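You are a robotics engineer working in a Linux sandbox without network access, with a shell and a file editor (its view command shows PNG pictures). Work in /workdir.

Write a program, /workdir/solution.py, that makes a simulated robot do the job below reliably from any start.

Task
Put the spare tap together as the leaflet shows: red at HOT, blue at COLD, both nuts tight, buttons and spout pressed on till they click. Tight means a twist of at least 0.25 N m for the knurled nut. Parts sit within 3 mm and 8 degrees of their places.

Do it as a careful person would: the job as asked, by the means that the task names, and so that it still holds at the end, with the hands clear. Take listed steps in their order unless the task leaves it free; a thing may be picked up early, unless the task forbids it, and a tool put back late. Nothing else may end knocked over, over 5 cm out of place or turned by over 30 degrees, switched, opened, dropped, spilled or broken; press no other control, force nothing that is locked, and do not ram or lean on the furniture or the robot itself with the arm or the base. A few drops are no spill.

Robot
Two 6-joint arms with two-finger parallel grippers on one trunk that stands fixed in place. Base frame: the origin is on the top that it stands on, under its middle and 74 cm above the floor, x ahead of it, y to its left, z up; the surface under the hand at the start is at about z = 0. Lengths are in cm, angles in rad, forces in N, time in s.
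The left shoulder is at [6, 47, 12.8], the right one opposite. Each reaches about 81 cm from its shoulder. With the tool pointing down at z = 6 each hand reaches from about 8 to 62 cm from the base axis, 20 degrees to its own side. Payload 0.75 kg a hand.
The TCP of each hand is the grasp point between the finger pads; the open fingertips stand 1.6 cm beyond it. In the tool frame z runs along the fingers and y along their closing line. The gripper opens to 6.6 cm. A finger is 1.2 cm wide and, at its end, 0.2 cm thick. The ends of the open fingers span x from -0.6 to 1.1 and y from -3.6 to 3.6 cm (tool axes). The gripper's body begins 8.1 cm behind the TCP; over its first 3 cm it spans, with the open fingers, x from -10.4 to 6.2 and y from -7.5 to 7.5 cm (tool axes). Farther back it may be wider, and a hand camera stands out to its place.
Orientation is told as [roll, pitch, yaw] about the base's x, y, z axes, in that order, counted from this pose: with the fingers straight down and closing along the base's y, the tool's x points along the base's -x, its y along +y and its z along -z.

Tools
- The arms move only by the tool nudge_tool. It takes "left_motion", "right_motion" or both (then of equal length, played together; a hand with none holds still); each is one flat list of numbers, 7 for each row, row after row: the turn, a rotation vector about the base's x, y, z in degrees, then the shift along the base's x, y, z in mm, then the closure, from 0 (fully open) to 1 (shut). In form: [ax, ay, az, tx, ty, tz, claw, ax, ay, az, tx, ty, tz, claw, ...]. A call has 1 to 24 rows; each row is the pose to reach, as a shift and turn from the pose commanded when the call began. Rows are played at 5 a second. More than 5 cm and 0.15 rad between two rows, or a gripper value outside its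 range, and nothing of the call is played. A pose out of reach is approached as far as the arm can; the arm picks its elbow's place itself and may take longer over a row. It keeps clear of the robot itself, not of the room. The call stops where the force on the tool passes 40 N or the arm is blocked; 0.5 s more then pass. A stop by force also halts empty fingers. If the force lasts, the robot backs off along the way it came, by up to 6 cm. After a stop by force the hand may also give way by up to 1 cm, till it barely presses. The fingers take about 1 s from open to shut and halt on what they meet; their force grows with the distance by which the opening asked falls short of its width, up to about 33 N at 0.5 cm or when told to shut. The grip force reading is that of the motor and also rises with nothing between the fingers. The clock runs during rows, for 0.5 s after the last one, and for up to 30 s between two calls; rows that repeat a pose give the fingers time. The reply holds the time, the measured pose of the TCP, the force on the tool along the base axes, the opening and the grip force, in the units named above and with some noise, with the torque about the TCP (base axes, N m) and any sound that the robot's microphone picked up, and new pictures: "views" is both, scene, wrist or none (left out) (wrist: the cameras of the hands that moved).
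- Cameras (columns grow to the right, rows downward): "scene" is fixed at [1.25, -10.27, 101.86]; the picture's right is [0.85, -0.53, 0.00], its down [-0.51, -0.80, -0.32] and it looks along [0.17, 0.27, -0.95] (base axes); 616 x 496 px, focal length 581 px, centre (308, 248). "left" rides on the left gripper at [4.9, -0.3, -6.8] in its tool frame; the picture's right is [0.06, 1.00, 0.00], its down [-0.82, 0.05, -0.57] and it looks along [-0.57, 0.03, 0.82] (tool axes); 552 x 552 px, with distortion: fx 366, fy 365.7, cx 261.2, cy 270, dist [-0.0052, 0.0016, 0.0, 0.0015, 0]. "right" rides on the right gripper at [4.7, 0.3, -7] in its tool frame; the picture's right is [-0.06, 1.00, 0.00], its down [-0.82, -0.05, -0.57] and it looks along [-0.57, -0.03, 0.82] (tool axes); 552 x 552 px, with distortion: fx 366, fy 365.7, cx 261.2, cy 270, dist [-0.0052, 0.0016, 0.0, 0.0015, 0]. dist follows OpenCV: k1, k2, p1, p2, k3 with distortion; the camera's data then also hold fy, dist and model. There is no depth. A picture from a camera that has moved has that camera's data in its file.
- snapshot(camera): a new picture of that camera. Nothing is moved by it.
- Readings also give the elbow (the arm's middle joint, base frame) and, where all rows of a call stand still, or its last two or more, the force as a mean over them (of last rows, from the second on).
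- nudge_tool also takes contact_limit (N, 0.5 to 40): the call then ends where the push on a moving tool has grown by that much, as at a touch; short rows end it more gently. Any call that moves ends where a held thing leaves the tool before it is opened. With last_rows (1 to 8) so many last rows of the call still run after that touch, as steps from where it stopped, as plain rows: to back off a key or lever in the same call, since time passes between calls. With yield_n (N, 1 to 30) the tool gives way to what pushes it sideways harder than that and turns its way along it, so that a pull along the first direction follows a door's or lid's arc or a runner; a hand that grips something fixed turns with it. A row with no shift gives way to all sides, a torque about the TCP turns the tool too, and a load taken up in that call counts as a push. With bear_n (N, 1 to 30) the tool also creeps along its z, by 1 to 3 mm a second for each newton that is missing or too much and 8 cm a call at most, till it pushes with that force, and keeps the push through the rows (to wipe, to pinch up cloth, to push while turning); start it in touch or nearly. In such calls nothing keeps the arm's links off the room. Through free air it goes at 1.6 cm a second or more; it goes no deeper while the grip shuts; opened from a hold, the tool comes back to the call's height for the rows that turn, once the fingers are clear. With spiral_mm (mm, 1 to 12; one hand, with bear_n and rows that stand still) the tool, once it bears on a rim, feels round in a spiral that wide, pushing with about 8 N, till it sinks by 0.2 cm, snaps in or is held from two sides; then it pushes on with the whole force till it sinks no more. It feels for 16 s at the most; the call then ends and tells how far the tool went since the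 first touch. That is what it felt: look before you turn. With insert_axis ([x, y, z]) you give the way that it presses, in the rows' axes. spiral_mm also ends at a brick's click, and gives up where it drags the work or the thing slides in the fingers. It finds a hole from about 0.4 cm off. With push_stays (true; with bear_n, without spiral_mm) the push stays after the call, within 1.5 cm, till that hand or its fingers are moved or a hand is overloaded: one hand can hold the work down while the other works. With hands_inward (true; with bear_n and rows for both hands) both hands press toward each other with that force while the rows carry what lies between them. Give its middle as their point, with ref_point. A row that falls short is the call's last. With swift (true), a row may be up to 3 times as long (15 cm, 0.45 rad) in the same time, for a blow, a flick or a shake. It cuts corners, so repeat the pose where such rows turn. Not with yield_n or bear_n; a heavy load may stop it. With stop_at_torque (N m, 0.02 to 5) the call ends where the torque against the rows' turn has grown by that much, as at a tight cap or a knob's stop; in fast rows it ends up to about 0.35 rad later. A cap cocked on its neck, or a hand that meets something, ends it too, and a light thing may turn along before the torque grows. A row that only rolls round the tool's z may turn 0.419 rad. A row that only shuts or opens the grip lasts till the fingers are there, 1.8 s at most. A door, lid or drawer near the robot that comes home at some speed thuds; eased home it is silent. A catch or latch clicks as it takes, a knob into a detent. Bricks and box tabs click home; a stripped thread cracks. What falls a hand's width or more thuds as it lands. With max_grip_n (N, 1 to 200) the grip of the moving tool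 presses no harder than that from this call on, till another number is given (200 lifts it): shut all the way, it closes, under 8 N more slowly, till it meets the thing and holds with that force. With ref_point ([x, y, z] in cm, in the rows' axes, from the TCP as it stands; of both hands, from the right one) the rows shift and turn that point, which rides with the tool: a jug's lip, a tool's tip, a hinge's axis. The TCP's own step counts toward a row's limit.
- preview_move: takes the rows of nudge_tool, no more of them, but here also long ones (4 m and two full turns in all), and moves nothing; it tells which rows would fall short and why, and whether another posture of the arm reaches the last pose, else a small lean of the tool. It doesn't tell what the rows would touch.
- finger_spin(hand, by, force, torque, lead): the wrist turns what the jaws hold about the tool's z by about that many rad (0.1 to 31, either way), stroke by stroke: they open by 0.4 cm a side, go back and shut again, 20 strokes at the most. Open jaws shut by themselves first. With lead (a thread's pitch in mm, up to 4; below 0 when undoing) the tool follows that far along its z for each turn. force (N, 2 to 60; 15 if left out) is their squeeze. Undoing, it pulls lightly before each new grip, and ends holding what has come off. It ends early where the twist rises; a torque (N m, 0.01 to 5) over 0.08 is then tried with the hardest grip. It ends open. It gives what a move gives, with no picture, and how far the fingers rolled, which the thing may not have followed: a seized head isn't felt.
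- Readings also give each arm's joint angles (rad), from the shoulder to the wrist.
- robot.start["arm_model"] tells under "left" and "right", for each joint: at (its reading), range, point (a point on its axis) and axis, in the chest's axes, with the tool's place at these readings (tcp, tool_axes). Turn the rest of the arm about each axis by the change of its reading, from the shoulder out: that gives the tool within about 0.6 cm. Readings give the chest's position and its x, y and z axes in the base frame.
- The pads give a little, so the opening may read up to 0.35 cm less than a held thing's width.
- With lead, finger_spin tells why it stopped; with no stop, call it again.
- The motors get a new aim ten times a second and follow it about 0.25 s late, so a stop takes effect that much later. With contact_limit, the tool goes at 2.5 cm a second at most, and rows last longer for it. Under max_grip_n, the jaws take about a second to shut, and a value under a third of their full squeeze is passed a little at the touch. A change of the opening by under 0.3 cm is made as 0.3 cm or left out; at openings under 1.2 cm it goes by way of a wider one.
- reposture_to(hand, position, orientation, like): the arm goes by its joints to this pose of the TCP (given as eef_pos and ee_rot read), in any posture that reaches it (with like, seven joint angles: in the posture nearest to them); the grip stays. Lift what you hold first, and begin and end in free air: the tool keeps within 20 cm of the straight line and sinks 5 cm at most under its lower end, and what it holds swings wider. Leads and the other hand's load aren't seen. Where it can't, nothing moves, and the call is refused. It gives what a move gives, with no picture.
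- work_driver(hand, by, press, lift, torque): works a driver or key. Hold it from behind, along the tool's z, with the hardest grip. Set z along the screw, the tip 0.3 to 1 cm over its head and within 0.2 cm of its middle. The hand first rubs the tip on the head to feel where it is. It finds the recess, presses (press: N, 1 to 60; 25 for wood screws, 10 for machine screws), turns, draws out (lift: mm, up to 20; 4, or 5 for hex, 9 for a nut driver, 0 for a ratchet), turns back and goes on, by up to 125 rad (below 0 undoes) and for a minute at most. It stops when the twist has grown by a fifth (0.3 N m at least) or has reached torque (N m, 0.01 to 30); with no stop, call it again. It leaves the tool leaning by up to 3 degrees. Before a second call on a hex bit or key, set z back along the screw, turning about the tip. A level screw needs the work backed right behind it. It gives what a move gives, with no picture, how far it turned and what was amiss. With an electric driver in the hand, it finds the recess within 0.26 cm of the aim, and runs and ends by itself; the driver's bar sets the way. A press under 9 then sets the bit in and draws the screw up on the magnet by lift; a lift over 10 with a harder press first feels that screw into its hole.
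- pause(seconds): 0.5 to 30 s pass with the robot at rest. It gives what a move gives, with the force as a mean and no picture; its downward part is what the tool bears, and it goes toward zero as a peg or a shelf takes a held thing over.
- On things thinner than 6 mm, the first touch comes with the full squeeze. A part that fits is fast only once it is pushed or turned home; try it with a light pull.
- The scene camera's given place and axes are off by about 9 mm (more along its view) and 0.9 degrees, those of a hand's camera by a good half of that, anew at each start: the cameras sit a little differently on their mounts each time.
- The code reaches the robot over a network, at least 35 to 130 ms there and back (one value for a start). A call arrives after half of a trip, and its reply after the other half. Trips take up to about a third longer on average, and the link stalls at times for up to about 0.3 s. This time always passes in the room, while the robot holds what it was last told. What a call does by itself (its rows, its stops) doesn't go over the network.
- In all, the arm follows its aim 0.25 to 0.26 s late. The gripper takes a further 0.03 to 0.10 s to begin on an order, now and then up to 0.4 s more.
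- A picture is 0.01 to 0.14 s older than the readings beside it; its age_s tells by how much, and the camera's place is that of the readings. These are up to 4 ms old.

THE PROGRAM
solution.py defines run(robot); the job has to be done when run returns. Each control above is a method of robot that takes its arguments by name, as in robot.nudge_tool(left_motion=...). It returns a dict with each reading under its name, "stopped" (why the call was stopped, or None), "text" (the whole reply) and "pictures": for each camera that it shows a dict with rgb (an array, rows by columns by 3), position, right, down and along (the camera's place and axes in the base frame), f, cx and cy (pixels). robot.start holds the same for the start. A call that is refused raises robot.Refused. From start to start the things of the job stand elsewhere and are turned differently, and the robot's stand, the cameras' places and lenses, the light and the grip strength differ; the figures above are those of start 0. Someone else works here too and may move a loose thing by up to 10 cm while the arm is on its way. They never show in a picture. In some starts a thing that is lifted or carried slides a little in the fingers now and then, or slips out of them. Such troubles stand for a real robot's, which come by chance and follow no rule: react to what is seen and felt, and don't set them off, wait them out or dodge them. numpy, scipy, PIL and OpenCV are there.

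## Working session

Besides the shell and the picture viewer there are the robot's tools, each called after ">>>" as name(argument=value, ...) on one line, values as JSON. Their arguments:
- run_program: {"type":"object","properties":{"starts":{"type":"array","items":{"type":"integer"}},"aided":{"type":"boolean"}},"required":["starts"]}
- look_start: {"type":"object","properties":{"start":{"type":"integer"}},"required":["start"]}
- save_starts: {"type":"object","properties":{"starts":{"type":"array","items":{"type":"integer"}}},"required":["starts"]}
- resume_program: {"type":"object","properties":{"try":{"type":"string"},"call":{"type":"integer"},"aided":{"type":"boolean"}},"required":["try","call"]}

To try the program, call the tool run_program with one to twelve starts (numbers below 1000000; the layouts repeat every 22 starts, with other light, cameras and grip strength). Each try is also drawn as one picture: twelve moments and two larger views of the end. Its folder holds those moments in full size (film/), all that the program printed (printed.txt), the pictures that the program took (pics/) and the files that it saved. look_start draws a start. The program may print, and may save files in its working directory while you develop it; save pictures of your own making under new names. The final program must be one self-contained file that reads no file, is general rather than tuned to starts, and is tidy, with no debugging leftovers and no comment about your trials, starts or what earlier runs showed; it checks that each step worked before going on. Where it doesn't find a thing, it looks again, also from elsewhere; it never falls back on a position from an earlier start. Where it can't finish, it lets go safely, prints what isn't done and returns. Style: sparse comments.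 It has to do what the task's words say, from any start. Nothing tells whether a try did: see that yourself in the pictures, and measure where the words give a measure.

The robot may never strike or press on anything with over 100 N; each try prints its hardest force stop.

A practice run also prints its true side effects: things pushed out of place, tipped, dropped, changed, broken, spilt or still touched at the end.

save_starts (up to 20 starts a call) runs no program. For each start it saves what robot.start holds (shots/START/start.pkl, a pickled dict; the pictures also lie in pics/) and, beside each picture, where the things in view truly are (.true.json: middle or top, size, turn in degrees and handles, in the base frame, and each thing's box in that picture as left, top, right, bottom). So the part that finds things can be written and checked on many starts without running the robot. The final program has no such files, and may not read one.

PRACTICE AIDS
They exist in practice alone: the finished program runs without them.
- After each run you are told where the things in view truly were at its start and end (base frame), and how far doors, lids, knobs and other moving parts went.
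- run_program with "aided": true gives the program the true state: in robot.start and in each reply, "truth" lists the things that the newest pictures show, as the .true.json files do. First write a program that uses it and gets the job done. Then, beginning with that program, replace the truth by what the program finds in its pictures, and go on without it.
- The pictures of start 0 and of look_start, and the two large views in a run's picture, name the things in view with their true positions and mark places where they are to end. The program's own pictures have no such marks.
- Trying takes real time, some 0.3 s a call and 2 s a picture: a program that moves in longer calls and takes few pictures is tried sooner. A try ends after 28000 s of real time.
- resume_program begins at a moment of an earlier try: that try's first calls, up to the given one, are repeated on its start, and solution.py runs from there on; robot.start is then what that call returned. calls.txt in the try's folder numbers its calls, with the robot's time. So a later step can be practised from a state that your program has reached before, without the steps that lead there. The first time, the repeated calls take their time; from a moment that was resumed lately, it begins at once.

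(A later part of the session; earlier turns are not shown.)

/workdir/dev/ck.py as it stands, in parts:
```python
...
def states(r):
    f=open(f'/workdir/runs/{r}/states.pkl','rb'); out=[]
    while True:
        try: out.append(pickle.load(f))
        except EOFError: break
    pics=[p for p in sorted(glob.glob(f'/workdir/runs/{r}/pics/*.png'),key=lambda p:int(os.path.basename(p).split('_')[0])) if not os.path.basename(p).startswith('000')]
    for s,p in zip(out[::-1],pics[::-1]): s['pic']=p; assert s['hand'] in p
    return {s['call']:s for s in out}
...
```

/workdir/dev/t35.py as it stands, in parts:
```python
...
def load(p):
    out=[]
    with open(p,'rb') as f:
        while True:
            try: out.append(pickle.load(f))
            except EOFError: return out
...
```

```bash
cd /workdir; grep -v '^~' runs/042_start770004/log.txt | tail -75 | cut -c1-220; for d in runs/*; do s=${d##*start}; if [ $((s % 22)) -eq 4 ] && [ -f $d/log.txt ]; then echo $d; grep 'plan cover' $d/log.txt | cut -c1-160; fi; done
```

```text
 236 new nut [ 27.49 -17.48   0.81] yaw -2 tilt 0 q 0.83 trust 0.78
 236 plan nut [ 27.49 -17.48   0.81] 24 108 cost 0.3 ('right', 0, array([34.86, -9.82,  5.39]), 0, True, False)
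 246 pick nut right [-0.47 -0.38 -0.15 -0.18  0.51 -0.23] [-0.6 -3.  -0.6]
 247 gap 3.92 32.7
 251 held True [ 0.33 -0.03 -0.01  0.01 -0.21 -0.01] 3.92 q 0.88
 254 held True [ 0.42 -0.02 -0.09 -0.06 -0.1   0.13] 3.92 q 0.88
 259 entry nut [ 0.13  0.19 57.35  0.58 -0.64  0.04]
 275 lowered nut [-0.06 -0.01  0.72  0.4   0.03 -0.1 ] [-2.4 -1.8 14.6]
 276 held True [ 0.53  0.01 -0.09 -0.06  0.35  0.06] 3.92 q 0.97
 281 placed nut True [-0.07 -0.07  0.05 -0.06 -0.21  0.01]
 289 nut grip 3.92 [-0.02 -9.98  7.25]
 291 turned 0.04 0.09 [ -0.01 -10.03   7.19] [-2.9 -5.2 -0.7] 3.92
 292 turned 2.84 0.06 [ 0.01 -9.98  7.1 ] [0.7 0.8 3.9] 3.9
 303 nut grip 3.88 [ -0.03 -10.03   7.22]
 305 turned 0.05 0.08 [ -0.04 -10.02   7.13] [-2.2 -2.8  3.5] 3.88
 306 turned 2.85 0.02 [ -0.02 -10.05   7.05] [-1.  -0.7  6. ] 3.88
 314 nut grip 3.92 [  0.   -10.01   6.99]
 316 turned 0.03 0.07 [  0.01 -10.     6.9 ] [-3.6 -5.1  0.4] 3.92
 317 turned 2.84 0.08 [  0.02 -10.03   6.83] [ 0.  -0.5  5.3] 3.92
 323 nut grip 3.94 [ -0.04 -10.05   6.85]
 325 TEXT nudge_tool ['stopped in row 21 (right hand): the torque grew by the amount asked; the commanded pose is now the measured one']
 325 turned -0.26 -0.22 [ -0.04 -10.02   6.75] [-1.2 -0.7  0.2] 3.94
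 338 twists [0.0, 0.1, 0.26, 0.29, 0.29, 0.28, 0.25, 0.09, 0.24, 0.29, 0.36, 0.37, 0.41, 0.45] 3.88
 342 CHECKPOINT 4
 342 plan cover [41.94 21.62  1.64] 27 36 cost 0.2 ('left', 0, array([34.71, 10.18,  3.98]), 0, True, False)
 346   no fit handle vis 0.81 bare 0.31 q 0.31 n 6 d 32
 348   no fit handle vis 0.81 bare 0.24 q 0.32 n 7 d 29
 358 pick cover left [ 0.45 -0.45 -0.85  0.3  -0.01 -0.07] [-5.1  3.9  0.5]
 359 gap 5.14 32.7
 363 held True [-0.21  0.02  0.84 -0.26  0.02  0.01] 5.14 q 0.97
 366 held True [-0.2   0.01  0.83 -0.28  0.01  0.01] 5.14 q 0.97
 375 entry cover [ 0.59 -0.13 70.04  0.82 -0.09  0.18]
 393 lowered cover [ 0.43 -0.43  0.34  0.24  0.1   0.01] [-0.6  1.6 14.4]
 394 held True [-0.21  0.    0.83 -0.32 -0.09 -0.  ] 5.14 q 0.92
 399 placed cover True [ 0.39 -0.24  0.15  0.37  0.51  0.04]
 399 CHECKPOINT 5
 399 plan cover [42.16 -2.9   1.65] 0 36 cost inf ('left', 0, array([34.85, -9.82,  3.99]), 0, True, False)
 399 plan cover [42.16 -2.9   1.65] 0 72 cost inf ('left', 0, array([34.85, -9.82,  3.99]), 0, True, False)
 399 plan handle [43.75 -1.64  1.05] 0 56 cost inf None
 401 TROUBLE no grip was found for the cover 
 401 plan cover [42.16 -2.9   1.65] 0 36 cost inf ('left', 0, array([34.85, -9.82,  3.99]), 0, True, False)
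 401 plan cover [42.16 -2.9   1.65] 0 72 cost inf ('left', 0, array([34.85, -9.82,  3.99]), 0, True, False)
 401 plan handle [43.75 -1.64  1.05] 0 56 cost inf None
 403   no fit handle vis 0.69 bare 0.46 q 0.00 n 0 d 24
 403 TROUBLE no grip was found for the cover 
 403 plan cover [42.16 -2.89  1.65] 0 36 cost inf ('left', 0, array([34.85, -9.82,  3.99]), 0, True, False)
 403 plan cover [42.16 -2.89  1.65] 0 72 cost inf ('left', 0, array([34.85, -9.82,  3.99]), 0, True, False)
 403 plan handle [43.75 -1.64  1.05] 0 56 cost inf None
 405   no fit handle vis 0.62 bare 0.40 q 0.00 n 0 d 24
 405 TROUBLE no grip was found for the cover 
 405 plan cover [42.16 -2.89  1.65] 0 36 cost inf ('left', 0, array([34.85, -9.82,  3.99]), 0, True, False)
 405 plan cover [42.16 -2.89  1.65] 0 72 cost inf ('left', 0, array([34.85, -9.82,  3.99]), 0, True, False)
 405 plan handle [43.75 -1.64  1.05] 0 56 cost inf None
 407   no fit handle vis 0.56 bare 0.36 q 0.00 n 0 d 24
 407 TROUBLE no grip was found for the cover 
 407 plan cover [42.16 -2.89  1.65] 0 36 cost inf ('left', 0, array([34.85, -9.82,  3.99]), 0, True, False)
 407 plan cover [42.16 -2.89  1.65] 0 72 cost inf ('left', 0, array([34.85, -9.82,  3.99]), 0, True, False)
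 407 plan handle [43.75 -1.64  1.05] 0 56 cost inf None
 409 TROUBLE no grip was found for the cover 
 409 plan cover [42.17 -2.9   1.65] 0 36 cost inf ('left', 0, array([34.86, -9.83,  3.99]), 0, True, False)
 409 plan cover [42.17 -2.9   1.65] 0 72 cost inf ('left', 0, array([34.86, -9.83,  3.99]), 0, True, False)
 409 plan handle [43.75 -1.64  1.05] 0 56 cost inf None
 411   no fit handle vis 0.69 bare 0.36 q 0.00 n 0 d 24
 411 TROUBLE no grip was found for the cover 
 411 plan cover [42.17 -2.9   1.65] 0 36 cost inf ('left', 0, array([34.86, -9.83,  3.99]), 0, True, False)
 411 plan cover [42.17 -2.9   1.65] 0 72 cost inf ('left', 0, array([34.86, -9.83,  3.99]), 0, True, False)
 411 plan handle [43.75 -1.64  1.05] 0 56 cost inf None
 413 TROUBLE no grip was found for the cover 
 413 plan cover [42.17 -2.89  1.65] 0 36 cost inf ('left', 0, array([34.86, -9.82,  3.99]), 0, True, False)
 413 plan cover [42.17 -2.89  1.65] 0 72 cost inf ('left', 0, array([34.86, -9.82,  3.99]), 0, True, False)
 413 plan handle [43.75 -1.64  1.05] 0 56 cost inf None
 418   no fit handle vis 0.62 bare 0.46 q 0.00 n 0 d 24
 418 TROUBLE no grip was found for the cover 
 418 GAVE UP no grip was found for the cover
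 420 cpu 30.397659499
runs/011_start4
runs/013_start4
 215 plan cover [42.   21.54  1.64] 26 36 cost 0.2 ('left', 0, array([34.78, 10.13,  3.98]), True)
 260 plan cover [42.22 -2.94  1.65] 8 36 cost 0.7 ('right', 0, array([34.91, -9.86,  3.99]), True)
runs/014_start4
runs/015_start4
 324 plan cover [41.99 21.65  1.64] 26 36 cost 0.2 ('left', 0, array([34.76, 10.23,  3.98]), True)
 374 plan cover [42.2  -2.85  1.65] 8 36 cost 0.7 ('right', 0, array([34.88, -9.76,  3.99]), True)
runs/016_start4
runs/019_start48
 325 plan cover [41.98 21.53  1.64] 27 36 cost 0.2 ('left', 0, array([34.76, 10.11,  3.98]), True)
 372 plan cover [42.21 -2.96  1.65] 8 36 cost 0.7 ('right', 0, array([34.9 , -9.89,  3.99]), True)
runs/020_start70
 335 plan cover [41.92 21.76  1.63] 27 36 cost 0.2 ('left', 0, array([34.7 , 10.31,  3.97]), True)
 395 plan cover [42.14 -2.76  1.64] 9 36 cost 0.7 ('right', 0, array([34.84, -9.69,  3.98]), True)
runs/028_start92
 340 plan cover [41.95 21.74  1.64] 27 36 cost 0.2 ('left', 0, array([34.75, 10.29,  3.98]), 0, True, False)
 395 plan cover [42.21 -2.77  1.64] 9 36 cost 0.7 ('right', 0, array([34.91, -9.7 ,  3.99]), 0, True, False)
runs/031_start4
runs/033_start26
 392 plan cover [41.93 21.73  1.64] 27 36 cost 0.2 ('left', 0, array([34.72, 10.27,  3.99]), 0, True, False)
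 440 plan cover [42.19 -2.78  1.65] 9 36 cost 0.7 ('right', 0, array([34.89, -9.72,  3.99]), 0, True, False)
 449 plan cover [45.89  2.04  1.65] 15 36 cost 3.3 ('right', -16, array([34.89, -9.72,  3.99]), 0, True, False)
 489 plan cover [13.56  3.3   2.6 ] 16 36 cost 17.4 ('left', 46, array([13.77, -4.34,  0.5 ]), 11, False, False)
 527 plan cover [13.27 -4.66  1.65] 30 36 cost 0.3 ('right', 0, array([34.91, -9.66,  3.99]), 0, True, False)
 555 plan cover [26.28 -4.74  1.65] 12 36 cost 33.0 ('right', -144, array([20.32, -7.43,  2.6 ]), 90, False, False)
 586 plan cover [19.58 -5.82  2.6 ] 22 36 cost 16.9 ('right', -54, array([13.5, -4.5,  0. ]), 0, False, False)
 620 plan cover [13.41 -4.45  1.65] 38 36 cost 0.3 ('right', 0, array([34.91, -9.7 ,  3.97]), 0, True, False)
runs/034_start114
 324 plan cover [41.97 21.65  1.64] 27 36 cost 0.2 ('left', 0, array([34.74, 10.21,  3.99]), 0, True, False)
 370 plan cover [42.18 -2.87  1.65] 9 36 cost 0.7 ('right', 0, array([34.87, -9.79,  3.99]), 0, True, False)
runs/039_start440004
 299 plan cover [41.99 21.71  1.64] 27 36 cost 0.2 ('left', 0, array([34.76, 10.24,  3.99]), 0, True, False)
 343 plan cover [42.22 -2.82  1.65] 9 36 cost 0.7 ('right', 0, array([34.91, -9.75,  3.99]), 0, True, False)
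runs/042_start770004
 342 plan cover [41.94 21.62  1.64] 27 36 cost 0.2 ('left', 0, array([34.71, 10.18,  3.98]), 0, True, False)
 399 plan cover [42.16 -2.9   1.65] 0 36 cost inf ('left', 0, array([34.85, -9.82,  3.99]), 0, True, False)
 399 plan cover [42.16 -2.9   1.65] 0 72 cost inf ('left', 0, array([34.85, -9.82,  3.99]), 0, True, False)
 401 plan cover [42.16 -2.9   1.65] 0 36 cost inf ('left', 0, array([34.85, -9.82,  3.99]), 0, True, False)
 401 plan cover [42.16 -2.9   1.65] 0 72 cost inf ('left', 0, array([34.85, -9.82,  3.99]), 0, True, False)
 403 plan cover [42.16 -2.89  1.65] 0 36 cost inf ('left', 0, array([34.85, -9.82,  3.99]), 0, True, False)
 403 plan cover [42.16 -2.89  1.65] 0 72 cost inf ('left', 0, array([34.85, -9.82,  3.99]), 0, True, False)
 405 plan cover [42.16 -2.89  1.65] 0 36 cost inf ('left', 0, array([34.85, -9.82,  3.99]), 0, True, False)
 405 plan cover [42.16 -2.89  1.65] 0 72 cost inf ('left', 0, array([34.85, -9.82,  3.99]), 0, True, False)
 407 plan cover [42.16 -2.89  1.65] 0 36 cost inf ('left', 0, array([34.85, -9.82,  3.99]), 0, True, False)
 407 plan cover [42.16 -2.89  1.65] 0 72 cost inf ('left', 0, array([34.85, -9.82,  3.99]), 0, True, False)
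 409 plan cover [42.17 -2.9   1.65] 0 36 cost inf ('left', 0, array([34.86, -9.83,  3.99]), 0, True, False)
 409 plan cover [42.17 -2.9   1.65] 0 72 cost inf ('left', 0, array([34.86, -9.83,  3.99]), 0, True, False)
 411 plan cover [42.17 -2.9   1.65] 0 36 cost inf ('left', 0, array([34.86, -9.83,  3.99]), 0, True, False)
 411 plan cover [42.17 -2.9   1.65] 0 72 cost inf ('left', 0, array([34.86, -9.83,  3.99]), 0, True, False)
 413 plan cover [42.17 -2.89  1.65] 0 36 cost inf ('left', 0, array([34.86, -9.82,  3.99]), 0, True, False)
 413 plan cover [42.17 -2.89  1.65] 0 72 cost inf ('left', 0, array([34.86, -9.82,  3.99]), 0, True, False)
```

View /workdir/runs/042_start770004/film.png

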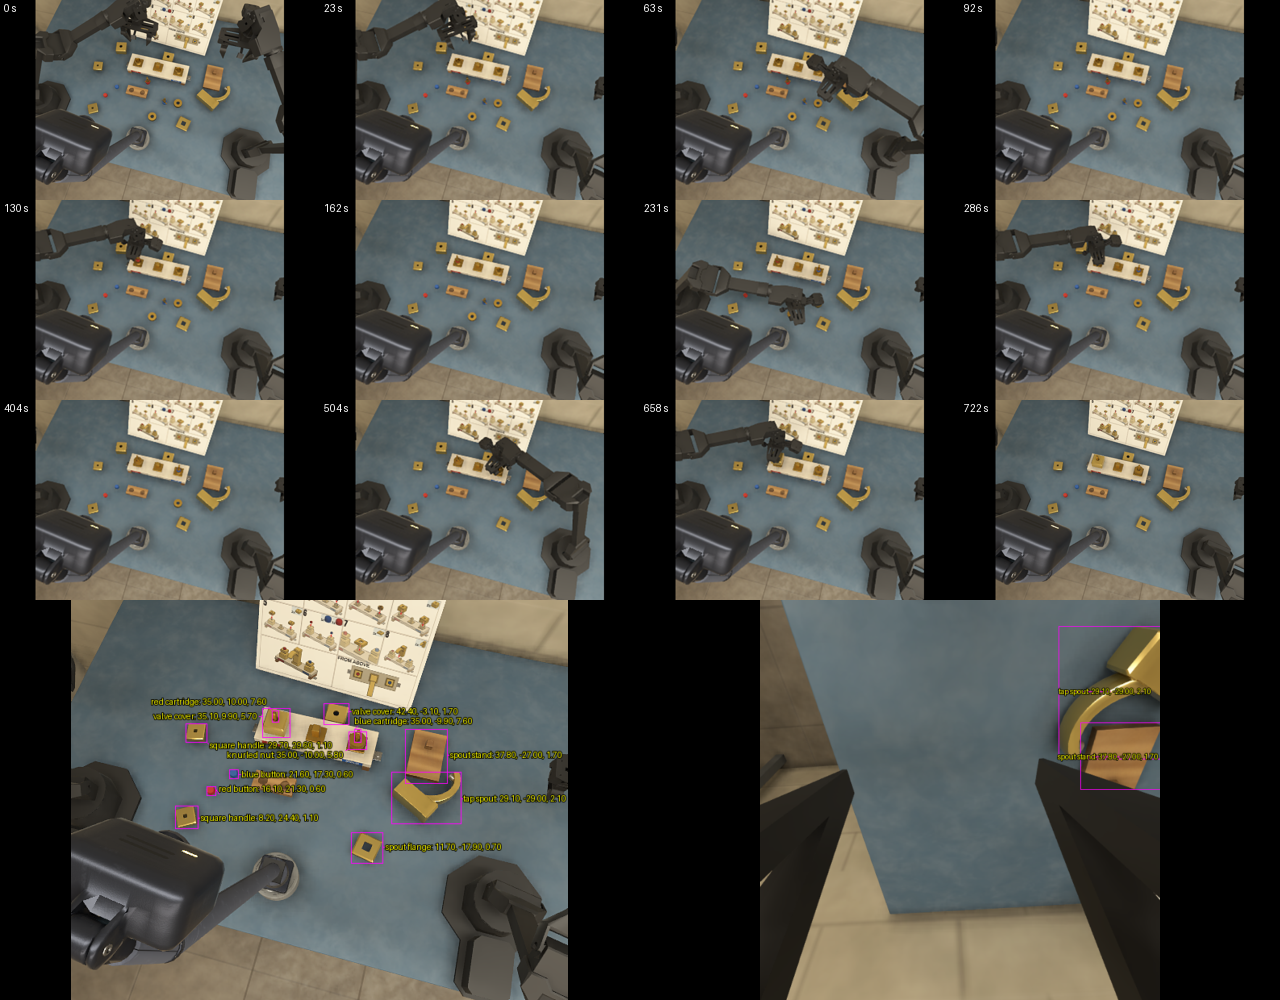

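```bash
cd /workdir; grep -nE 'new (handle|cover)|remove (handle|cover)|no fit (handle)|saw handle' runs/042_start770004/log.txt | cut -c1-200 | head -70; grep -n "def agreement" -A22 dev/src/c_view.py; grep -n "probes" -B3 -A6 dev/src/a_geom.py
```

```text
73:~ 28   saw handle q 0.59 n 12 chi 0 d 44 [ 0.13  1.26  0.16  0.   -0.02  0.09]
74: 28 new handle [43.93 -1.69  1.05] yaw 0 tilt 0 q 0.59 trust 0.43
97: 31 new cover [42.11 21.55  1.65] yaw 12 tilt 0 q 0.93 trust 0.78
99:~ 31   saw handle q 0.71 n 26 chi 0 d 39 [-0.46 -0.93 -0.4  -0.06 -0.07  0.33]
100: 31 new handle [29.5  29.69  1.05] yaw 12 tilt 0 q 0.71 trust 0.57
108:~ 34   saw handle q 0.96 n 33 chi 1 d 42 [-0.04  0.43 -0.87 -0.15  0.07  0.04]
116:~ 34   saw handle q 0.81 n 33 chi 0 d 35 [-0.37  0.38 -0.62  0.04 -0.03  0.03]
117: 34 new handle [ 7.87 24.35  1.05] yaw 30 tilt 0 q 0.81 trust 0.69
125: 37   no fit handle vis 1.00 bare 0.25 q 0.01 n 0 d 51
133: 37 new cover [42.21 -2.93  1.65] yaw -1 tilt 0 q 0.82 trust 0.58
244:~ 89   saw handle q 0.83 n 20 chi 0 d 47 [-0.43  0.27 -0.    0.01 -0.    0.18]
301:~ 116   no fit handle vis 0.12 bare 0.11 q 0.02 n 0 d 29
305:~ 116   saw handle q 0.84 n 16 chi 2 d 51 [-1.25 -0.08 -0.03  0.01 -0.    0.33]
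342:~ 134   no fit handle vis 0.50 bare 0.38 q 0.33 n 6 d 31
351:~ 137   no fit handle vis 0.50 bare 0.38 q 0.30 n 7 d 26
379:~ 155   no fit handle vis 0.50 bare 0.38 q 0.41 n 9 d 22
389:~ 160   no fit handle vis 0.50 bare 0.38 q 0.27 n 6 d 28
400:~ 163   saw handle q 0.81 n 34 chi 1 d 31 [-0.    0.82  0.13  0.06  0.01 -0.51]
449:~ 231   saw handle q 0.87 n 26 chi 0 d 51 [ 0.13 -0.16 -0.05  0.02  0.02 -0.25]
470:~ 236   saw handle q 0.79 n 11 chi 0 d 60 [-0.42  0.14  0.01  0.01 -0.01  0.47]
484:~ 238   saw handle q 0.77 n 9 chi 0 d 55 [-0.18 -0.73 -0.12  0.01 -0.01 -0.03]
603: 346   no fit handle vis 0.81 bare 0.31 q 0.31 n 6 d 32
622: 348   no fit handle vis 0.81 bare 0.24 q 0.32 n 7 d 29
657:~ 366   no fit handle vis 0.12 bare 0.00 q 0.00 n 0 d 27
706:~ 399   no fit handle vis 0.31 bare 0.00 q 0.54 n 7 d 28
722:~ 401   no fit handle vis 0.44 bare 0.53 q 0.00 n 0 d 24
733: 403   no fit handle vis 0.69 bare 0.46 q 0.00 n 0 d 24
754: 405   no fit handle vis 0.62 bare 0.40 q 0.00 n 0 d 24
766: 407   no fit handle vis 0.56 bare 0.36 q 0.00 n 0 d 24
779:~ 409   no fit handle vis 0.38 bare 0.62 q 0.00 n 0 d 25
791: 411   no fit handle vis 0.69 bare 0.36 q 0.00 n 0 d 24
805:~ 413   no fit handle vis 0.44 bare 0.56 q 0.00 n 0 d 25
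819: 418   no fit handle vis 0.62 bare 0.46 q 0.00 n 0 d 24
94:    def agreement(self, model, T, others):
95-        """The share of a model that is in plain sight, and the share of that where the table shows instead."""
96-        P = apply(T, model.probes)
97-        uv = self.project(P)
98-        clear = self.inside(uv) & (P[:, 2] > 1.5) & (self.sample(self.blocked, uv) < 0.01)
99-        if clear.any():
100-            clear &= cast(others, unit(P))[0] > model.cast(inv(T)[:3, 3], unit(P) @ T[:3, :3])[0] - 0.1
101-        return clear.mean(), self.sample(self.looks[TABLE], uv)[clear].sum() / max(clear.sum(), 1)
102-
103-
104-class Evidence:
105-    """Coarse maps of what speaks for or against each material, where the picture is not yet accounted for."""
106-
107-    def __init__(self, view, unexplained, step):
108-        self.view, self.step, self.pad = view, step, 40
109-
110-        def coarse(image):
111-            small = cv2.resize(image.astype(np.float32), None, fx=1 / step, fy=1 / step, interpolation=cv2.INTER_AREA)
112-            return cv2.copyMakeBorder(small, *[self.pad] * 4, cv2.BORDER_CONSTANT)
113-
114-        self.of = {m: coarse(view.looks[m] * unexplained) for m in (BRASS, WHITE, RED, BLUE, WOOD)}
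115-        table, total = coarse(view.looks[TABLE] * (view.blocked < 0.01)), sum(self.of.values())
116-        self.inner = {m: 1.4 * e - 0.4 * total - 2 * table for m, e in self.of.items()}
175-        self.corners = np.vstack([p[5] for p in self.pieces])
176-        self.centre = (self.corners.min(0) + self.corners.max(0)) / 2
177-        self.radius = norm(self.corners - self.centre, axis=1).max()
178:        self.probes = np.vstack([0.75 * p[5][::1 + len(p[5]) // 24] + 0.25 * p[3] for p in self.pieces])
179-        self.skin = thin_out(self.points, 0.6)
180-        return self
181-
182-    def cast(self, origin, rays):
183-        """Distance and material of the first hit of each unit ray."""
184-        depth, material = np.full(len(rays), np.inf), np.zeros(len(rays), int)
```

```bash
cd /workdir; cat > dev/ph1.py <<'E'
import pickle,glob,json,sys,numpy as np,os,re
L=json.load(open('/workdir/dev/layouts.json'))
cnt={'nut':2,'cover':2,'handle':2}
for b in sys.argv[1:]:
  for d in sorted(glob.glob('/workdir/runs/%s*'%b)):
    if not os.path.exists(d+'/states.pkl'): continue
    f=open(d+'/states.pkl','rb'); over={}
    while True:
        try: s=pickle.load(f)
        except EOFError: break
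        names=[t[0] for t in s['things']]
        for n in set(names):
            if names.count(n)>cnt.get(n,1): over.setdefault(n,[]).append(s['call'])
    if over: print(d.split('/')[-1],{n:(c[0],c[-1],len(c)) for n,c in over.items()})
E
python dev/ph1.py 034 036 038 039 041 042; grep -hE "stand|DISPLACE" runs/042_start77000[01235]/log.txt | grep -v '^~' | grep -v "no fit" | cut -c1-170
```

```text
036_start122 {'spout': (29, 39, 5)}
036_start125 {'cartridge stand': (30, 772, 103), 'handle': (35, 540, 67)}
036_start129 {'handle': (36, 364, 38)}
039_start440009 {'handle': (675, 775, 18)}
041_start660019 {'spout': (30, 39, 4)}
042_start770004 {'handle': (34, 418, 47)}
 26 new spout stand [ 38.05 -21.81   1.65] yaw 91 tilt 0 q 0.98 trust 0.81
 30 new cartridge stand [21.31 12.12  0.7 ] yaw 91 tilt 0 q 0.81 trust 0.65
 691 DISPLACE spout stand [ 38.01 -21.79] 90.68354992253413 -> [ 29.45 -20.49] 102.3780256414937
 691 remove spout stand [ 37.97 -21.88   1.63]
 695 new spout stand [ 37.98 -21.88   1.65] yaw 91 tilt 0 q 0.98 trust 0.85
 695 stand spout stand off 8.6 cm 12 deg
 707 pick spout stand right [-0.07 -0.26 -0.13  0.76  0.25 -0.05] [-3.9 -1.7 -0.1]
 721 remove spout stand [ 29.49 -20.42   1.63]
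 724 new spout stand [ 29.54 -20.47   1.65] yaw 102 tilt 0 q 0.99 trust 0.88
 724 stand spout stand off 0.1 cm 0 deg
 724 DISPLACE cartridge stand [21.32 12.1 ] 90.6262202009842 -> [25.22  7.69] 46.94475392239185
 724 remove cartridge stand [21.36 11.98  0.68]
 728 new cartridge stand [21.39 11.99  0.7 ] yaw 91 tilt 0 q 0.98 trust 0.76
 728 stand cartridge stand off 5.8 cm 44 deg
 728 TROUBLE no grip was found for the cartridge stand 
 728 remove cartridge stand [21.39 11.99  0.7 ]
 730 new cartridge stand [21.39 11.99  0.7 ] yaw 91 tilt 0 q 0.98 trust 0.76
 730 stand cartridge stand off 5.8 cm 44 deg
 730 TROUBLE no grip was found for the cartridge stand 
 730 remove cartridge stand [21.39 11.99  0.7 ]
 732 new cartridge stand [21.37 11.97  0.7 ] yaw 91 tilt 0 q 0.98 trust 0.75
 732 stand cartridge stand off 5.8 cm 44 deg
 732 TROUBLE no grip was found for the cartridge stand 
 732 remove cartridge stand [21.37 11.97  0.7 ]
 734 new cartridge stand [21.4  11.99  0.7 ] yaw 91 tilt 0 q 0.98 trust 0.76
 734 stand cartridge stand off 5.7 cm 44 deg
 734 TROUBLE no grip was found for the cartridge stand 
 734 remove cartridge stand [21.4  11.99  0.7 ]
 736 new cartridge stand [21.39 12.    0.7 ] yaw 91 tilt 0 q 0.98 trust 0.75
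 736 stand cartridge stand off 5.8 cm 44 deg
 736 TROUBLE no grip was found for the cartridge stand 
 736 DISPLACE FAILED no grip was found for the cartridge stand
 736 DISPLACED
 736 remove cartridge stand [21.39 12.    0.7 ]
 738 new cartridge stand [21.41 11.92  0.69] yaw 91 tilt 0 q 0.98 trust 0.89
 738 stand cartridge stand off 0.2 cm 0 deg
 738 remove spout stand [ 29.55 -20.45   1.63]
 741 new spout stand [ 29.52 -20.54   1.65] yaw 102 tilt 0 q 0.80 trust 0.63
 741 stand spout stand off 8.6 cm 12 deg
 758 pick spout stand right [-0.23  0.13  0.08 -0.08  0.43  0.13] [-3.7 -2.4 -0.3]
 771 remove spout stand [ 38.08 -21.88   1.64]
 774 new spout stand [ 38.12 -21.95   1.65] yaw 91 tilt 0 q 0.99 trust 0.88
 774 stand spout stand off 0.2 cm 0 deg
 26 new spout stand [ 42.67 -32.67   1.65] yaw 110 tilt 0 q 0.64 trust 0.51
 28 new cartridge stand [26.44  6.98  0.7 ] yaw 90 tilt 0 q 0.79 trust 0.61
 777 DISPLACE spout stand [ 42.74 -32.75] 109.4618986363146 -> [ 43.14 -25.44] 100.78589168840378
 777 remove spout stand [ 42.69 -32.7    1.64]
 782 new spout stand [ 42.65 -32.76   1.64] yaw 110 tilt 0 q 0.99 trust 0.89
 782 stand spout stand off 7.3 cm 9 deg
 796 pick spout stand right [-0.45 -0.48  0.1   0.29 -0.16  0.17] [-3.9 -1.6  0.8]
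 811 remove spout stand [ 43.06 -25.36   1.65]
 814 new spout stand [ 43.09 -25.37   1.65] yaw 100 tilt 0 q 0.99 trust 0.89
 814 stand spout stand off 0.1 cm 0 deg
 814 DISPLACED
 814 remove spout stand [ 43.09 -25.37   1.65]
 816 new spout stand [ 43.06 -25.38   1.65] yaw 100 tilt 0 q 0.70 trust 0.61
 816 stand spout stand off 7.4 cm 9 deg
 829 pick spout stand right [ 0.37  0.24 -0.34  0.34  0.49  0.  ] [-4.2 -2.4 -1.6]
 844 remove spout stand [ 42.61 -32.7    1.65]
 847 new spout stand [ 42.69 -32.68   1.65] yaw 109 tilt 0 q 0.99 trust 0.89
 847 stand spout stand off 0.1 cm 0 deg
 847 remove cartridge stand [26.48  6.92  0.68]
 851 new cartridge stand [26.52  6.85  0.69] yaw 90 tilt 0 q 0.98 trust 0.88
 851 stand cartridge stand off 0.1 cm 0 deg
 28 new cartridge stand [26.61 -3.27  0.7 ] yaw 90 tilt 0 q 0.77 trust 0.65
 39 new spout stand [ 35.69 -37.66   1.65] yaw 93 tilt 0 q 0.87 trust 0.71
 818 DISPLACE spout stand [ 35.66 -37.61] 93.10139973498869 -> [ 39.34 -41.95] 123.84698666573262
 818 remove spout stand [ 35.69 -37.65   1.62]
 821 new spout stand [ 35.7  -37.64   1.64] yaw 93 tilt 0 q 0.99 trust 0.88
 821 stand spout stand off 5.6 cm 31 deg
 833 pick spout stand right [-0.38  0.05  0.96  0.74  1.38  0.  ] [-3.6 -0.2 -0.3]
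 848 remove spout stand [ 39.34 -41.94   1.63]
 851 new spout stand [ 39.41 -41.93   1.64] yaw 124 tilt 0 q 0.99 trust 0.88
 851 stand spout stand off 0.1 cm 0 deg
 851 DISPLACED
 851 remove cartridge stand [26.63 -3.22  0.69]
 853 new cartridge stand [26.68 -3.14  0.7 ] yaw 90 tilt 0 q 0.98 trust 0.88
 853 stand cartridge stand off 0.1 cm 0 deg
 853 remove spout stand [ 39.41 -41.93   1.64]
 855 new spout stand [ 39.36 -41.94   1.65] yaw 124 tilt 0 q 0.70 trust 0.61
 855 stand spout stand off 5.7 cm 31 deg
 863 pick spout stand right [ 0.23 -0.17  0.81  0.14 -0.32 -0.04] [1.2 0.1 0.5]
 866 remove spout stand [ 39.37 -41.98   6.07]
 870 new spout stand [ 40.08 -41.53   1.65] yaw 124 tilt 0 q 0.81 trust 0.70
 870 stand spout stand off 5.9 cm 31 deg
 879 pick spout stand right [ 0.   -0.07 -0.09  0.2   0.74  0.05] [-5.2 -1.2  0.2]
 894 remove spout stand [ 35.72 -37.73   1.63]
 897 new spout stand [ 35.8  -37.75   1.64] yaw 93 tilt 0 q 0.99 trust 0.88
 897 stand spout stand off 0.2 cm 0 deg
 26 new spout stand [ 28.52 -26.29   1.65] yaw 114 tilt 0 q 0.98 trust 0.79
 28 new cartridge stand [26.35  7.05  0.7 ] yaw 90 tilt 0 q 0.98 trust 0.88
 841 DISPLACE spout stand [ 28.57 -26.3 ] 114.05253769642567 -> [ 25.9  -17.47] 118.91880185940008
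 841 remove spout stand [ 28.55 -26.33   1.65]
 844 new spout stand [ 28.54 -26.31   1.65] yaw 114 tilt 0 q 0.99 trust 0.88
 844 stand spout stand off 9.2 cm 5 deg
 854 pick spout stand right [ 0.2  -0.1   1.1   0.15  0.03  0.14] [-1.2 -0.6  1.5]
 855 TROUBLE the spout stand was not gripped 
 856 remove spout stand [ 28.55 -26.3    1.64]
 859 new spout stand [ 28.54 -26.31   1.65] yaw 114 tilt 0 q 0.99 trust 0.88
 859 stand spout stand off 9.2 cm 5 deg
 872 pick spout stand right [-0.2  -0.42  0.22 -0.3   0.4  -0.11] [-2.3 -2.4  1. ]
 877   saw spout stand q 0.98 n 85 chi 100 d 12 [-0.21 -5.03 -0.05 -0.35  0.05 -0.11]
 887 remove spout stand [ 25.85 -17.43   1.64]
 890 new spout stand [ 25.86 -17.41   1.65] yaw 119 tilt 0 q 0.99 trust 0.88
 890 stand spout stand off 0.1 cm 0 deg
 890 DISPLACED
 890 remove spout stand [ 25.86 -17.41   1.65]
 892 new spout stand [ 25.82 -17.42   1.65] yaw 119 tilt 0 q 0.74 trust 0.63
 892 stand spout stand off 9.3 cm 5 deg
 904 pick spout stand right [-0.5  -0.64 -0.13  0.32  0.21  0.02] [-1.6 -2.6 -0.9]
 905 TROUBLE the spout stand was not gripped 
 906 remove spout stand [ 25.83 -17.43   1.64]
 909 new spout stand [ 25.83 -17.41   1.65] yaw 119 tilt 0 q 0.74 trust 0.63
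 909 stand spout stand off 9.3 cm 5 deg
 916 pick spout stand right [-0.49 -0.07 -0.43 -0.03 -0.08 -0.07] [0.6 1.6 2.8]
 930 remove spout stand [ 28.91 -26.24   1.64]
 933 new spout stand [ 28.99 -26.22   1.65] yaw 114 tilt 0 q 0.99 trust 0.88
 933 stand spout stand off 0.4 cm 0 deg
 933 remove cartridge stand [26.18  6.99  0.69]
 937 new cartridge stand [26.19  6.93  0.7 ] yaw 90 tilt 0 q 0.98 trust 0.88
 937 stand cartridge stand off 0.2 cm 0 deg
 26 new spout stand [ 38.15 -21.85   1.65] yaw 90 tilt 0 q 0.88 trust 0.69
 28 new cartridge stand [21.75 12.14  0.7 ] yaw 90 tilt 0 q 0.96 trust 0.71
 724 DISPLACE spout stand [ 38.18 -21.86] 90.35047233341146 -> [ 32.72 -27.39] 109.19584704297186
 724 remove spout stand [ 38.11 -21.85   1.64]
 728 new spout stand [ 38.13 -21.83   1.65] yaw 90 tilt 0 q 0.70 trust 0.61
 728 stand spout stand off 7.8 cm 19 deg
 736 pick spout stand right [ 0.41  0.02  0.34 -0.09  0.17  0.07] [1.  1.3 2.5]
 750 remove spout stand [ 32.74 -27.38   1.65]
 753 new spout stand [ 32.74 -27.39   1.65] yaw 109 tilt 0 q 0.99 trust 0.90
 753 stand spout stand off 0.0 cm 0 deg
 753 DISPLACED
 753 remove spout stand [ 32.74 -27.39   1.65]
 757 new spout stand [ 32.69 -27.39   1.65] yaw 109 tilt 0 q 0.99 trust 0.94
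 757 stand spout stand off 7.8 cm 19 deg
 768 pick spout stand right [-0.26 -0.33  0.36  0.18  0.6   0.3 ] [-1.1 -1.1  0.5]
 784 remove spout stand [ 38.21 -21.86   1.65]
 787 new spout stand [ 38.17 -21.87   1.65] yaw 90 tilt 0 q 0.99 trust 0.90
 787 stand spout stand off 0.0 cm 0 deg
 787 remove cartridge stand [21.68 12.12  0.68]
 791 new cartridge stand [21.7  12.05  0.69] yaw 90 tilt 0 q 0.98 trust 0.88
 791 stand cartridge stand off 0.1 cm 0 deg
```

```bash
cd /workdir; for r in 036_start125 036_start129 039_start440009; do echo == $r; grep -E 'new (handle|cover|flange|cartridge stand)|remove (handle|cover|flange|cartridge stand)|no fit (handle|cartridge stand)' runs/$r/log.txt | grep -vE "vis 0\.[0-3]" | cut -c1-110 | head -42; done; python - <<'E'
import json
L=json.load(open('/workdir/dev/layouts.json'))
for s in (125,129,440009):
    print(s,[(t['name'][:9],t['centre'][:2]) for t in L[str(s%22)] if t['name'] in('square handle','valve cover','spout flange','tap spout','spout stand')])
E
```

```text
== 036_start125
 26 new cartridge stand [ 48.33 -25.15   0.7 ] yaw 151 tilt 0 q 0.61 trust 0.38
 26 new flange [32.41 -6.04  0.65] yaw -2 tilt 0 q 0.83 trust 0.59
 28   no fit cartridge stand vis 0.75 bare 0.00 q 0.41 n 25 d 30
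 30 new cartridge stand [26.66 12.38  0.7 ] yaw 90 tilt 0 q 0.81 trust 0.58
 33 new handle [23.89 23.72  1.05] yaw 29 tilt 0 q 0.71 trust 0.58
 33 new handle [50.4  37.11  1.05] yaw 29 tilt 0 q 0.55 trust 0.37
 35   no fit handle vis 1.00 bare 0.00 q 0.41 n 12 d 43
 35 new handle [25.87 43.    1.05] yaw 29 tilt 0 q 0.83 trust 0.78
 35 new cover [51.22 37.04  1.65] yaw 29 tilt 0 q 0.96 trust 0.72
 39 new cover [48.36 11.81  1.65] yaw 57 tilt 0 q 0.93 trust 0.75
 69 remove cartridge stand [ 48.33 -25.08   0.7 ]
 69 new cartridge stand [ 50.48 -26.28   0.7 ] yaw 151 tilt 0 q 0.74 trust 0.62
 75   no fit cartridge stand vis 0.75 bare 0.00 q 0.28 n 11 d 46
 81   no fit handle vis 1.00 bare 0.00 q 0.44 n 18 d 39
~ 309   no fit handle vis 0.44 bare 0.00 q 0.00 n 0 d 56
 542   no fit handle vis 1.00 bare 1.00 q 0.00 n 0 d 18
 542 remove handle [50.3  37.13  1.05]
== 036_start129
 27 new flange [ 25.5  -13.72   0.65] yaw 47 tilt 0 q 0.85 trust 0.66
 29 new cartridge stand [26.75 12.17  0.7 ] yaw 89 tilt 0 q 0.97 trust 0.74
 36 new cover [46.07 24.85  1.65] yaw 61 tilt 0 q 0.78 trust 0.64
 36 new handle [56.09 38.9   1.05] yaw -3 tilt 0 q 0.57 trust 0.34
 36 new handle [35.22 39.75  1.05] yaw 33 tilt 0 q 0.69 trust 0.57
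 36 new handle [24.47 37.75  1.05] yaw 16 tilt 0 q 0.88 trust 0.68
 39   no fit handle vis 1.00 bare 0.00 q 0.33 n 17 d 29
 39 new cover [56.13 39.4   1.65] yaw -4 tilt 0 q 0.80 trust 0.75
 226   no fit handle vis 0.56 bare 0.00 q 0.00 n 0 d 58
 229   no fit handle vis 0.56 bare 0.00 q 0.00 n 0 d 54
~ 252   no fit handle vis 0.50 bare 0.00 q 0.00 n 0 d 55
 314 remove cover [46.01 24.79  1.64]
 314 new handle [41.66 27.92  1.05] yaw 57 tilt 0 q 0.53 trust 0.44
 328   no fit handle vis 0.62 bare 0.00 q 0.23 n 9 d 28
 360   no fit handle vis 1.00 bare 0.00 q 0.45 n 27 d 26
 360 new cover [41.32 28.9   1.65] yaw 58 tilt 0 q 0.97 trust 0.71
 362   no fit handle vis 1.00 bare 1.00 q 0.00 n 0 d 23
 362 remove handle [55.87 39.15  1.05]
 371 remove cover [43.8  24.88 16.91]
 375   no fit handle vis 1.00 bare 1.00 q 0.00 n 0 d 28
 375 remove handle [41.43 28.14  1.03]
 416 remove cover [13.26 -3.2   1.7 ]
 433 remove cover [22.   -2.2   9.76]
 437 new cover [13.47 -1.2   1.65] yaw 50 tilt 0 q 0.85 trust 0.78
 443 remove cover [13.49 -1.18  1.65]
== 039_start440009
 26 new flange [ 26.86 -23.47   0.65] yaw 73 tilt 0 q 0.77 trust 0.55
 32 new cartridge stand [26.79 16.97  0.7 ] yaw 90 tilt 0 q 0.99 trust 0.94
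 34 new cover [28.67 27.43  1.65] yaw 68 tilt 0 q 0.84 trust 0.70
 34 new cover [48.74 49.53  1.65] yaw 21 tilt 0 q 0.90 trust 0.71
 34 new handle [33.98 44.73  1.05] yaw 9 tilt 0 q 0.82 trust 0.70
 36 new handle [20.44 32.47  1.05] yaw 73 tilt 0 q 0.94 trust 0.90
 675 new handle [ 56.47 -56.35   1.05] yaw 1 tilt 0 q 0.61 trust 0.33
~ 749   no fit handle vis 0.44 bare 0.00 q 0.00 n 7 d 17
~ 749   no fit handle vis 0.44 bare 0.00 q 0.00 n 8 d 18
125 [('valve cov', [51.2, 36.4]), ('square ha', [23.8, 23.3]), ('valve cov', [48.2, 11.2]), ('square ha', [25.8, 42.5]), ('spout fla', [32.1, -6.4]), ('tap spout', [47.1, -23.2]), ('spout sta', [49.7, -24.8])]
129 [('valve cov', [45.6, 24.8]), ('square ha', [34.6, 39.6]), ('valve cov', [55.8, 39.4]), ('square ha', [23.9, 37.5]), ('spout fla', [25.5, -14.0]), ('tap spout', [31.6, -32.7]), ('spout sta', [27.6, -25.8])]
440009 [('valve cov', [28.4, 27.5]), ('square ha', [20.2, 32.5]), ('valve cov', [48.5, 49.5]), ('square ha', [33.7, 44.7]), ('spout fla', [26.5, -23.4]), ('tap spout', [45.0, -12.3]), ('spout sta', [42.7, -17.0])]
```

```bash
cd /workdir; python dev/st1.py 034 036 038 039 042 | grep -vE "spou first [0-9./-]+ max [0-9./]+ yawoff -?[0-9]+ miss 0 dup 0( \| cart first [0-9./-]+ max [0-9./]+ yawoff -?[0-9]+ miss 0 dup 0)?$" | cut -c1-200; for d in runs/*; do s=${d##*start}; if [ $((s % 22)) -eq 15 ] && [ -f $d/log.txt ]; then echo $d; grep -E '(new|remove) (spout|cartridge stand)|CHECKPOINT 0' $d/log.txt | cut -c1-100 | head -8; fi; done | tail -50
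```

```text
43
036_start125 spou first 0.8/-90 max 0.8/0 yawoff -90 miss 0 dup 0 | cart first 0.4/-90 45.2/-29 max 45.2/30 yawoff -59 miss 0 dup 79
042_start770005 spou first 0.5/-90 max 7.5/19 yawoff -90 miss 1 dup 0 | cart first 0.3/-90 max 0.3/0 yawoff -90 miss 0 dup 0
 26 new cartridge stand [ 48.37 -25.1    0.7 ] yaw 150 tilt 0 q 0.64 trust 0.40
 32 new cartridge stand [26.69 12.34  0.7 ] yaw 90 tilt 0 q 0.81 trust 0.59
 89 remove cartridge stand [ 48.32 -25.16   0.7 ]
 89 new cartridge stand [ 50.03 -22.08   0.7 ] yaw 151 tilt 0 q 0.87 trust 0.52
 97 CHECKPOINT 0
runs/021_start81
 26 new spout [ 47.34 -22.94   6.83] yaw -29 tilt 3 q 0.62 trust 0.44
 26 new cartridge stand [ 48.43 -25.24   0.7 ] yaw 151 tilt 0 q 0.58 trust 0.36
 32 new cartridge stand [26.61 12.14  0.7 ] yaw 90 tilt 0 q 0.80 trust 0.58
 55 remove cartridge stand [ 48.29 -25.35   0.7 ]
 55 new cartridge stand [ 54.28 -25.41   0.7 ] yaw 61 tilt 0 q 0.76 trust 0.53
 90 remove cartridge stand [ 54.23 -25.47   0.7 ]
 90 new cartridge stand [ 49.95 -22.26   0.7 ] yaw 151 tilt 0 q 0.57 trust 0.36
 98 CHECKPOINT 0
runs/022_start81
 26 new spout [ 47.36 -22.81   6.8 ] yaw -29 tilt 3 q 0.62 trust 0.45
 26 new cartridge stand [ 48.41 -25.1    0.7 ] yaw 151 tilt 0 q 0.63 trust 0.39
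 32 new cartridge stand [26.66 12.29  0.7 ] yaw 90 tilt 0 q 0.79 trust 0.57
 49 remove cartridge stand [ 48.33 -25.17   0.71]
 49 new cartridge stand [ 54.26 -25.2    0.7 ] yaw 61 tilt 0 q 0.79 trust 0.55
 95 remove cartridge stand [ 54.34 -25.21   0.7 ]
 95 new cartridge stand [ 50.03 -22.23   0.7 ] yaw 151 tilt 0 q 0.88 trust 0.68
 95 CHECKPOINT 0
runs/028_start103
 26 new spout [ 47.41 -22.86   6.65] yaw -28 tilt 2 q 0.74 trust 0.47
 28 new cartridge stand [ 48.36 -25.23   0.7 ] yaw 151 tilt 0 q 0.68 trust 0.54
 32 new cartridge stand [26.69 12.26  0.7 ] yaw 90 tilt 0 q 0.81 trust 0.59
 68 remove cartridge stand [ 48.3  -25.24   0.7 ]
 68 new cartridge stand [ 50.45 -26.44   0.7 ] yaw 151 tilt 0 q 0.75 trust 0.64
 81 remove cartridge stand [ 50.42 -26.49   0.7 ]
 81 new cartridge stand [ 50.01 -22.13   0.7 ] yaw 151 tilt 0 q 0.58 trust 0.36
 95 CHECKPOINT 0
runs/032_start15
 26 new spout [ 48.75 -18.71   2.44] yaw -4 tilt 92 q 0.56 trust 0.30
 26 new cartridge stand [ 47.14 -21.46   0.7 ] yaw 61 tilt 0 q 0.60 trust 0.46
 28 new cartridge stand [26.61 12.24  0.7 ] yaw 90 tilt 0 q 0.81 trust 0.55
 41 remove spout [ 48.74 -18.69   2.46]
 41 new spout [ 47.54 -22.72   6.88] yaw -28 tilt 3 q 0.46 trust 0.39
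 49 remove cartridge stand [ 47.13 -21.37   0.7 ]
 49 new cartridge stand [ 50.   -22.11   0.7 ] yaw 151 tilt 0 q 0.76 trust 0.39
 68 remove cartridge stand [ 50.   -22.06   0.7 ]
runs/036_start125
 26 new spout [ 47.3  -22.83   6.78] yaw -29 tilt 4 q 0.60 trust 0.43
 26 new cartridge stand [ 48.33 -25.15   0.7 ] yaw 151 tilt 0 q 0.61 trust 0.38
 30 new cartridge stand [26.66 12.38  0.7 ] yaw 90 tilt 0 q 0.81 trust 0.58
 69 remove cartridge stand [ 48.33 -25.08   0.7 ]
 69 new cartridge stand [ 50.48 -26.28   0.7 ] yaw 151 tilt 0 q 0.74 trust 0.62
 88 new spout stand [ 50.2  -24.16   1.65] yaw 61 tilt 0 q 0.87 trust 0.69
 88 remove spout [ 47.46 -22.69   6.67]
 88 new spout [ 47.16 -22.27   7.15] yaw -29 tilt 3 q 0.67 trust 0.42
```

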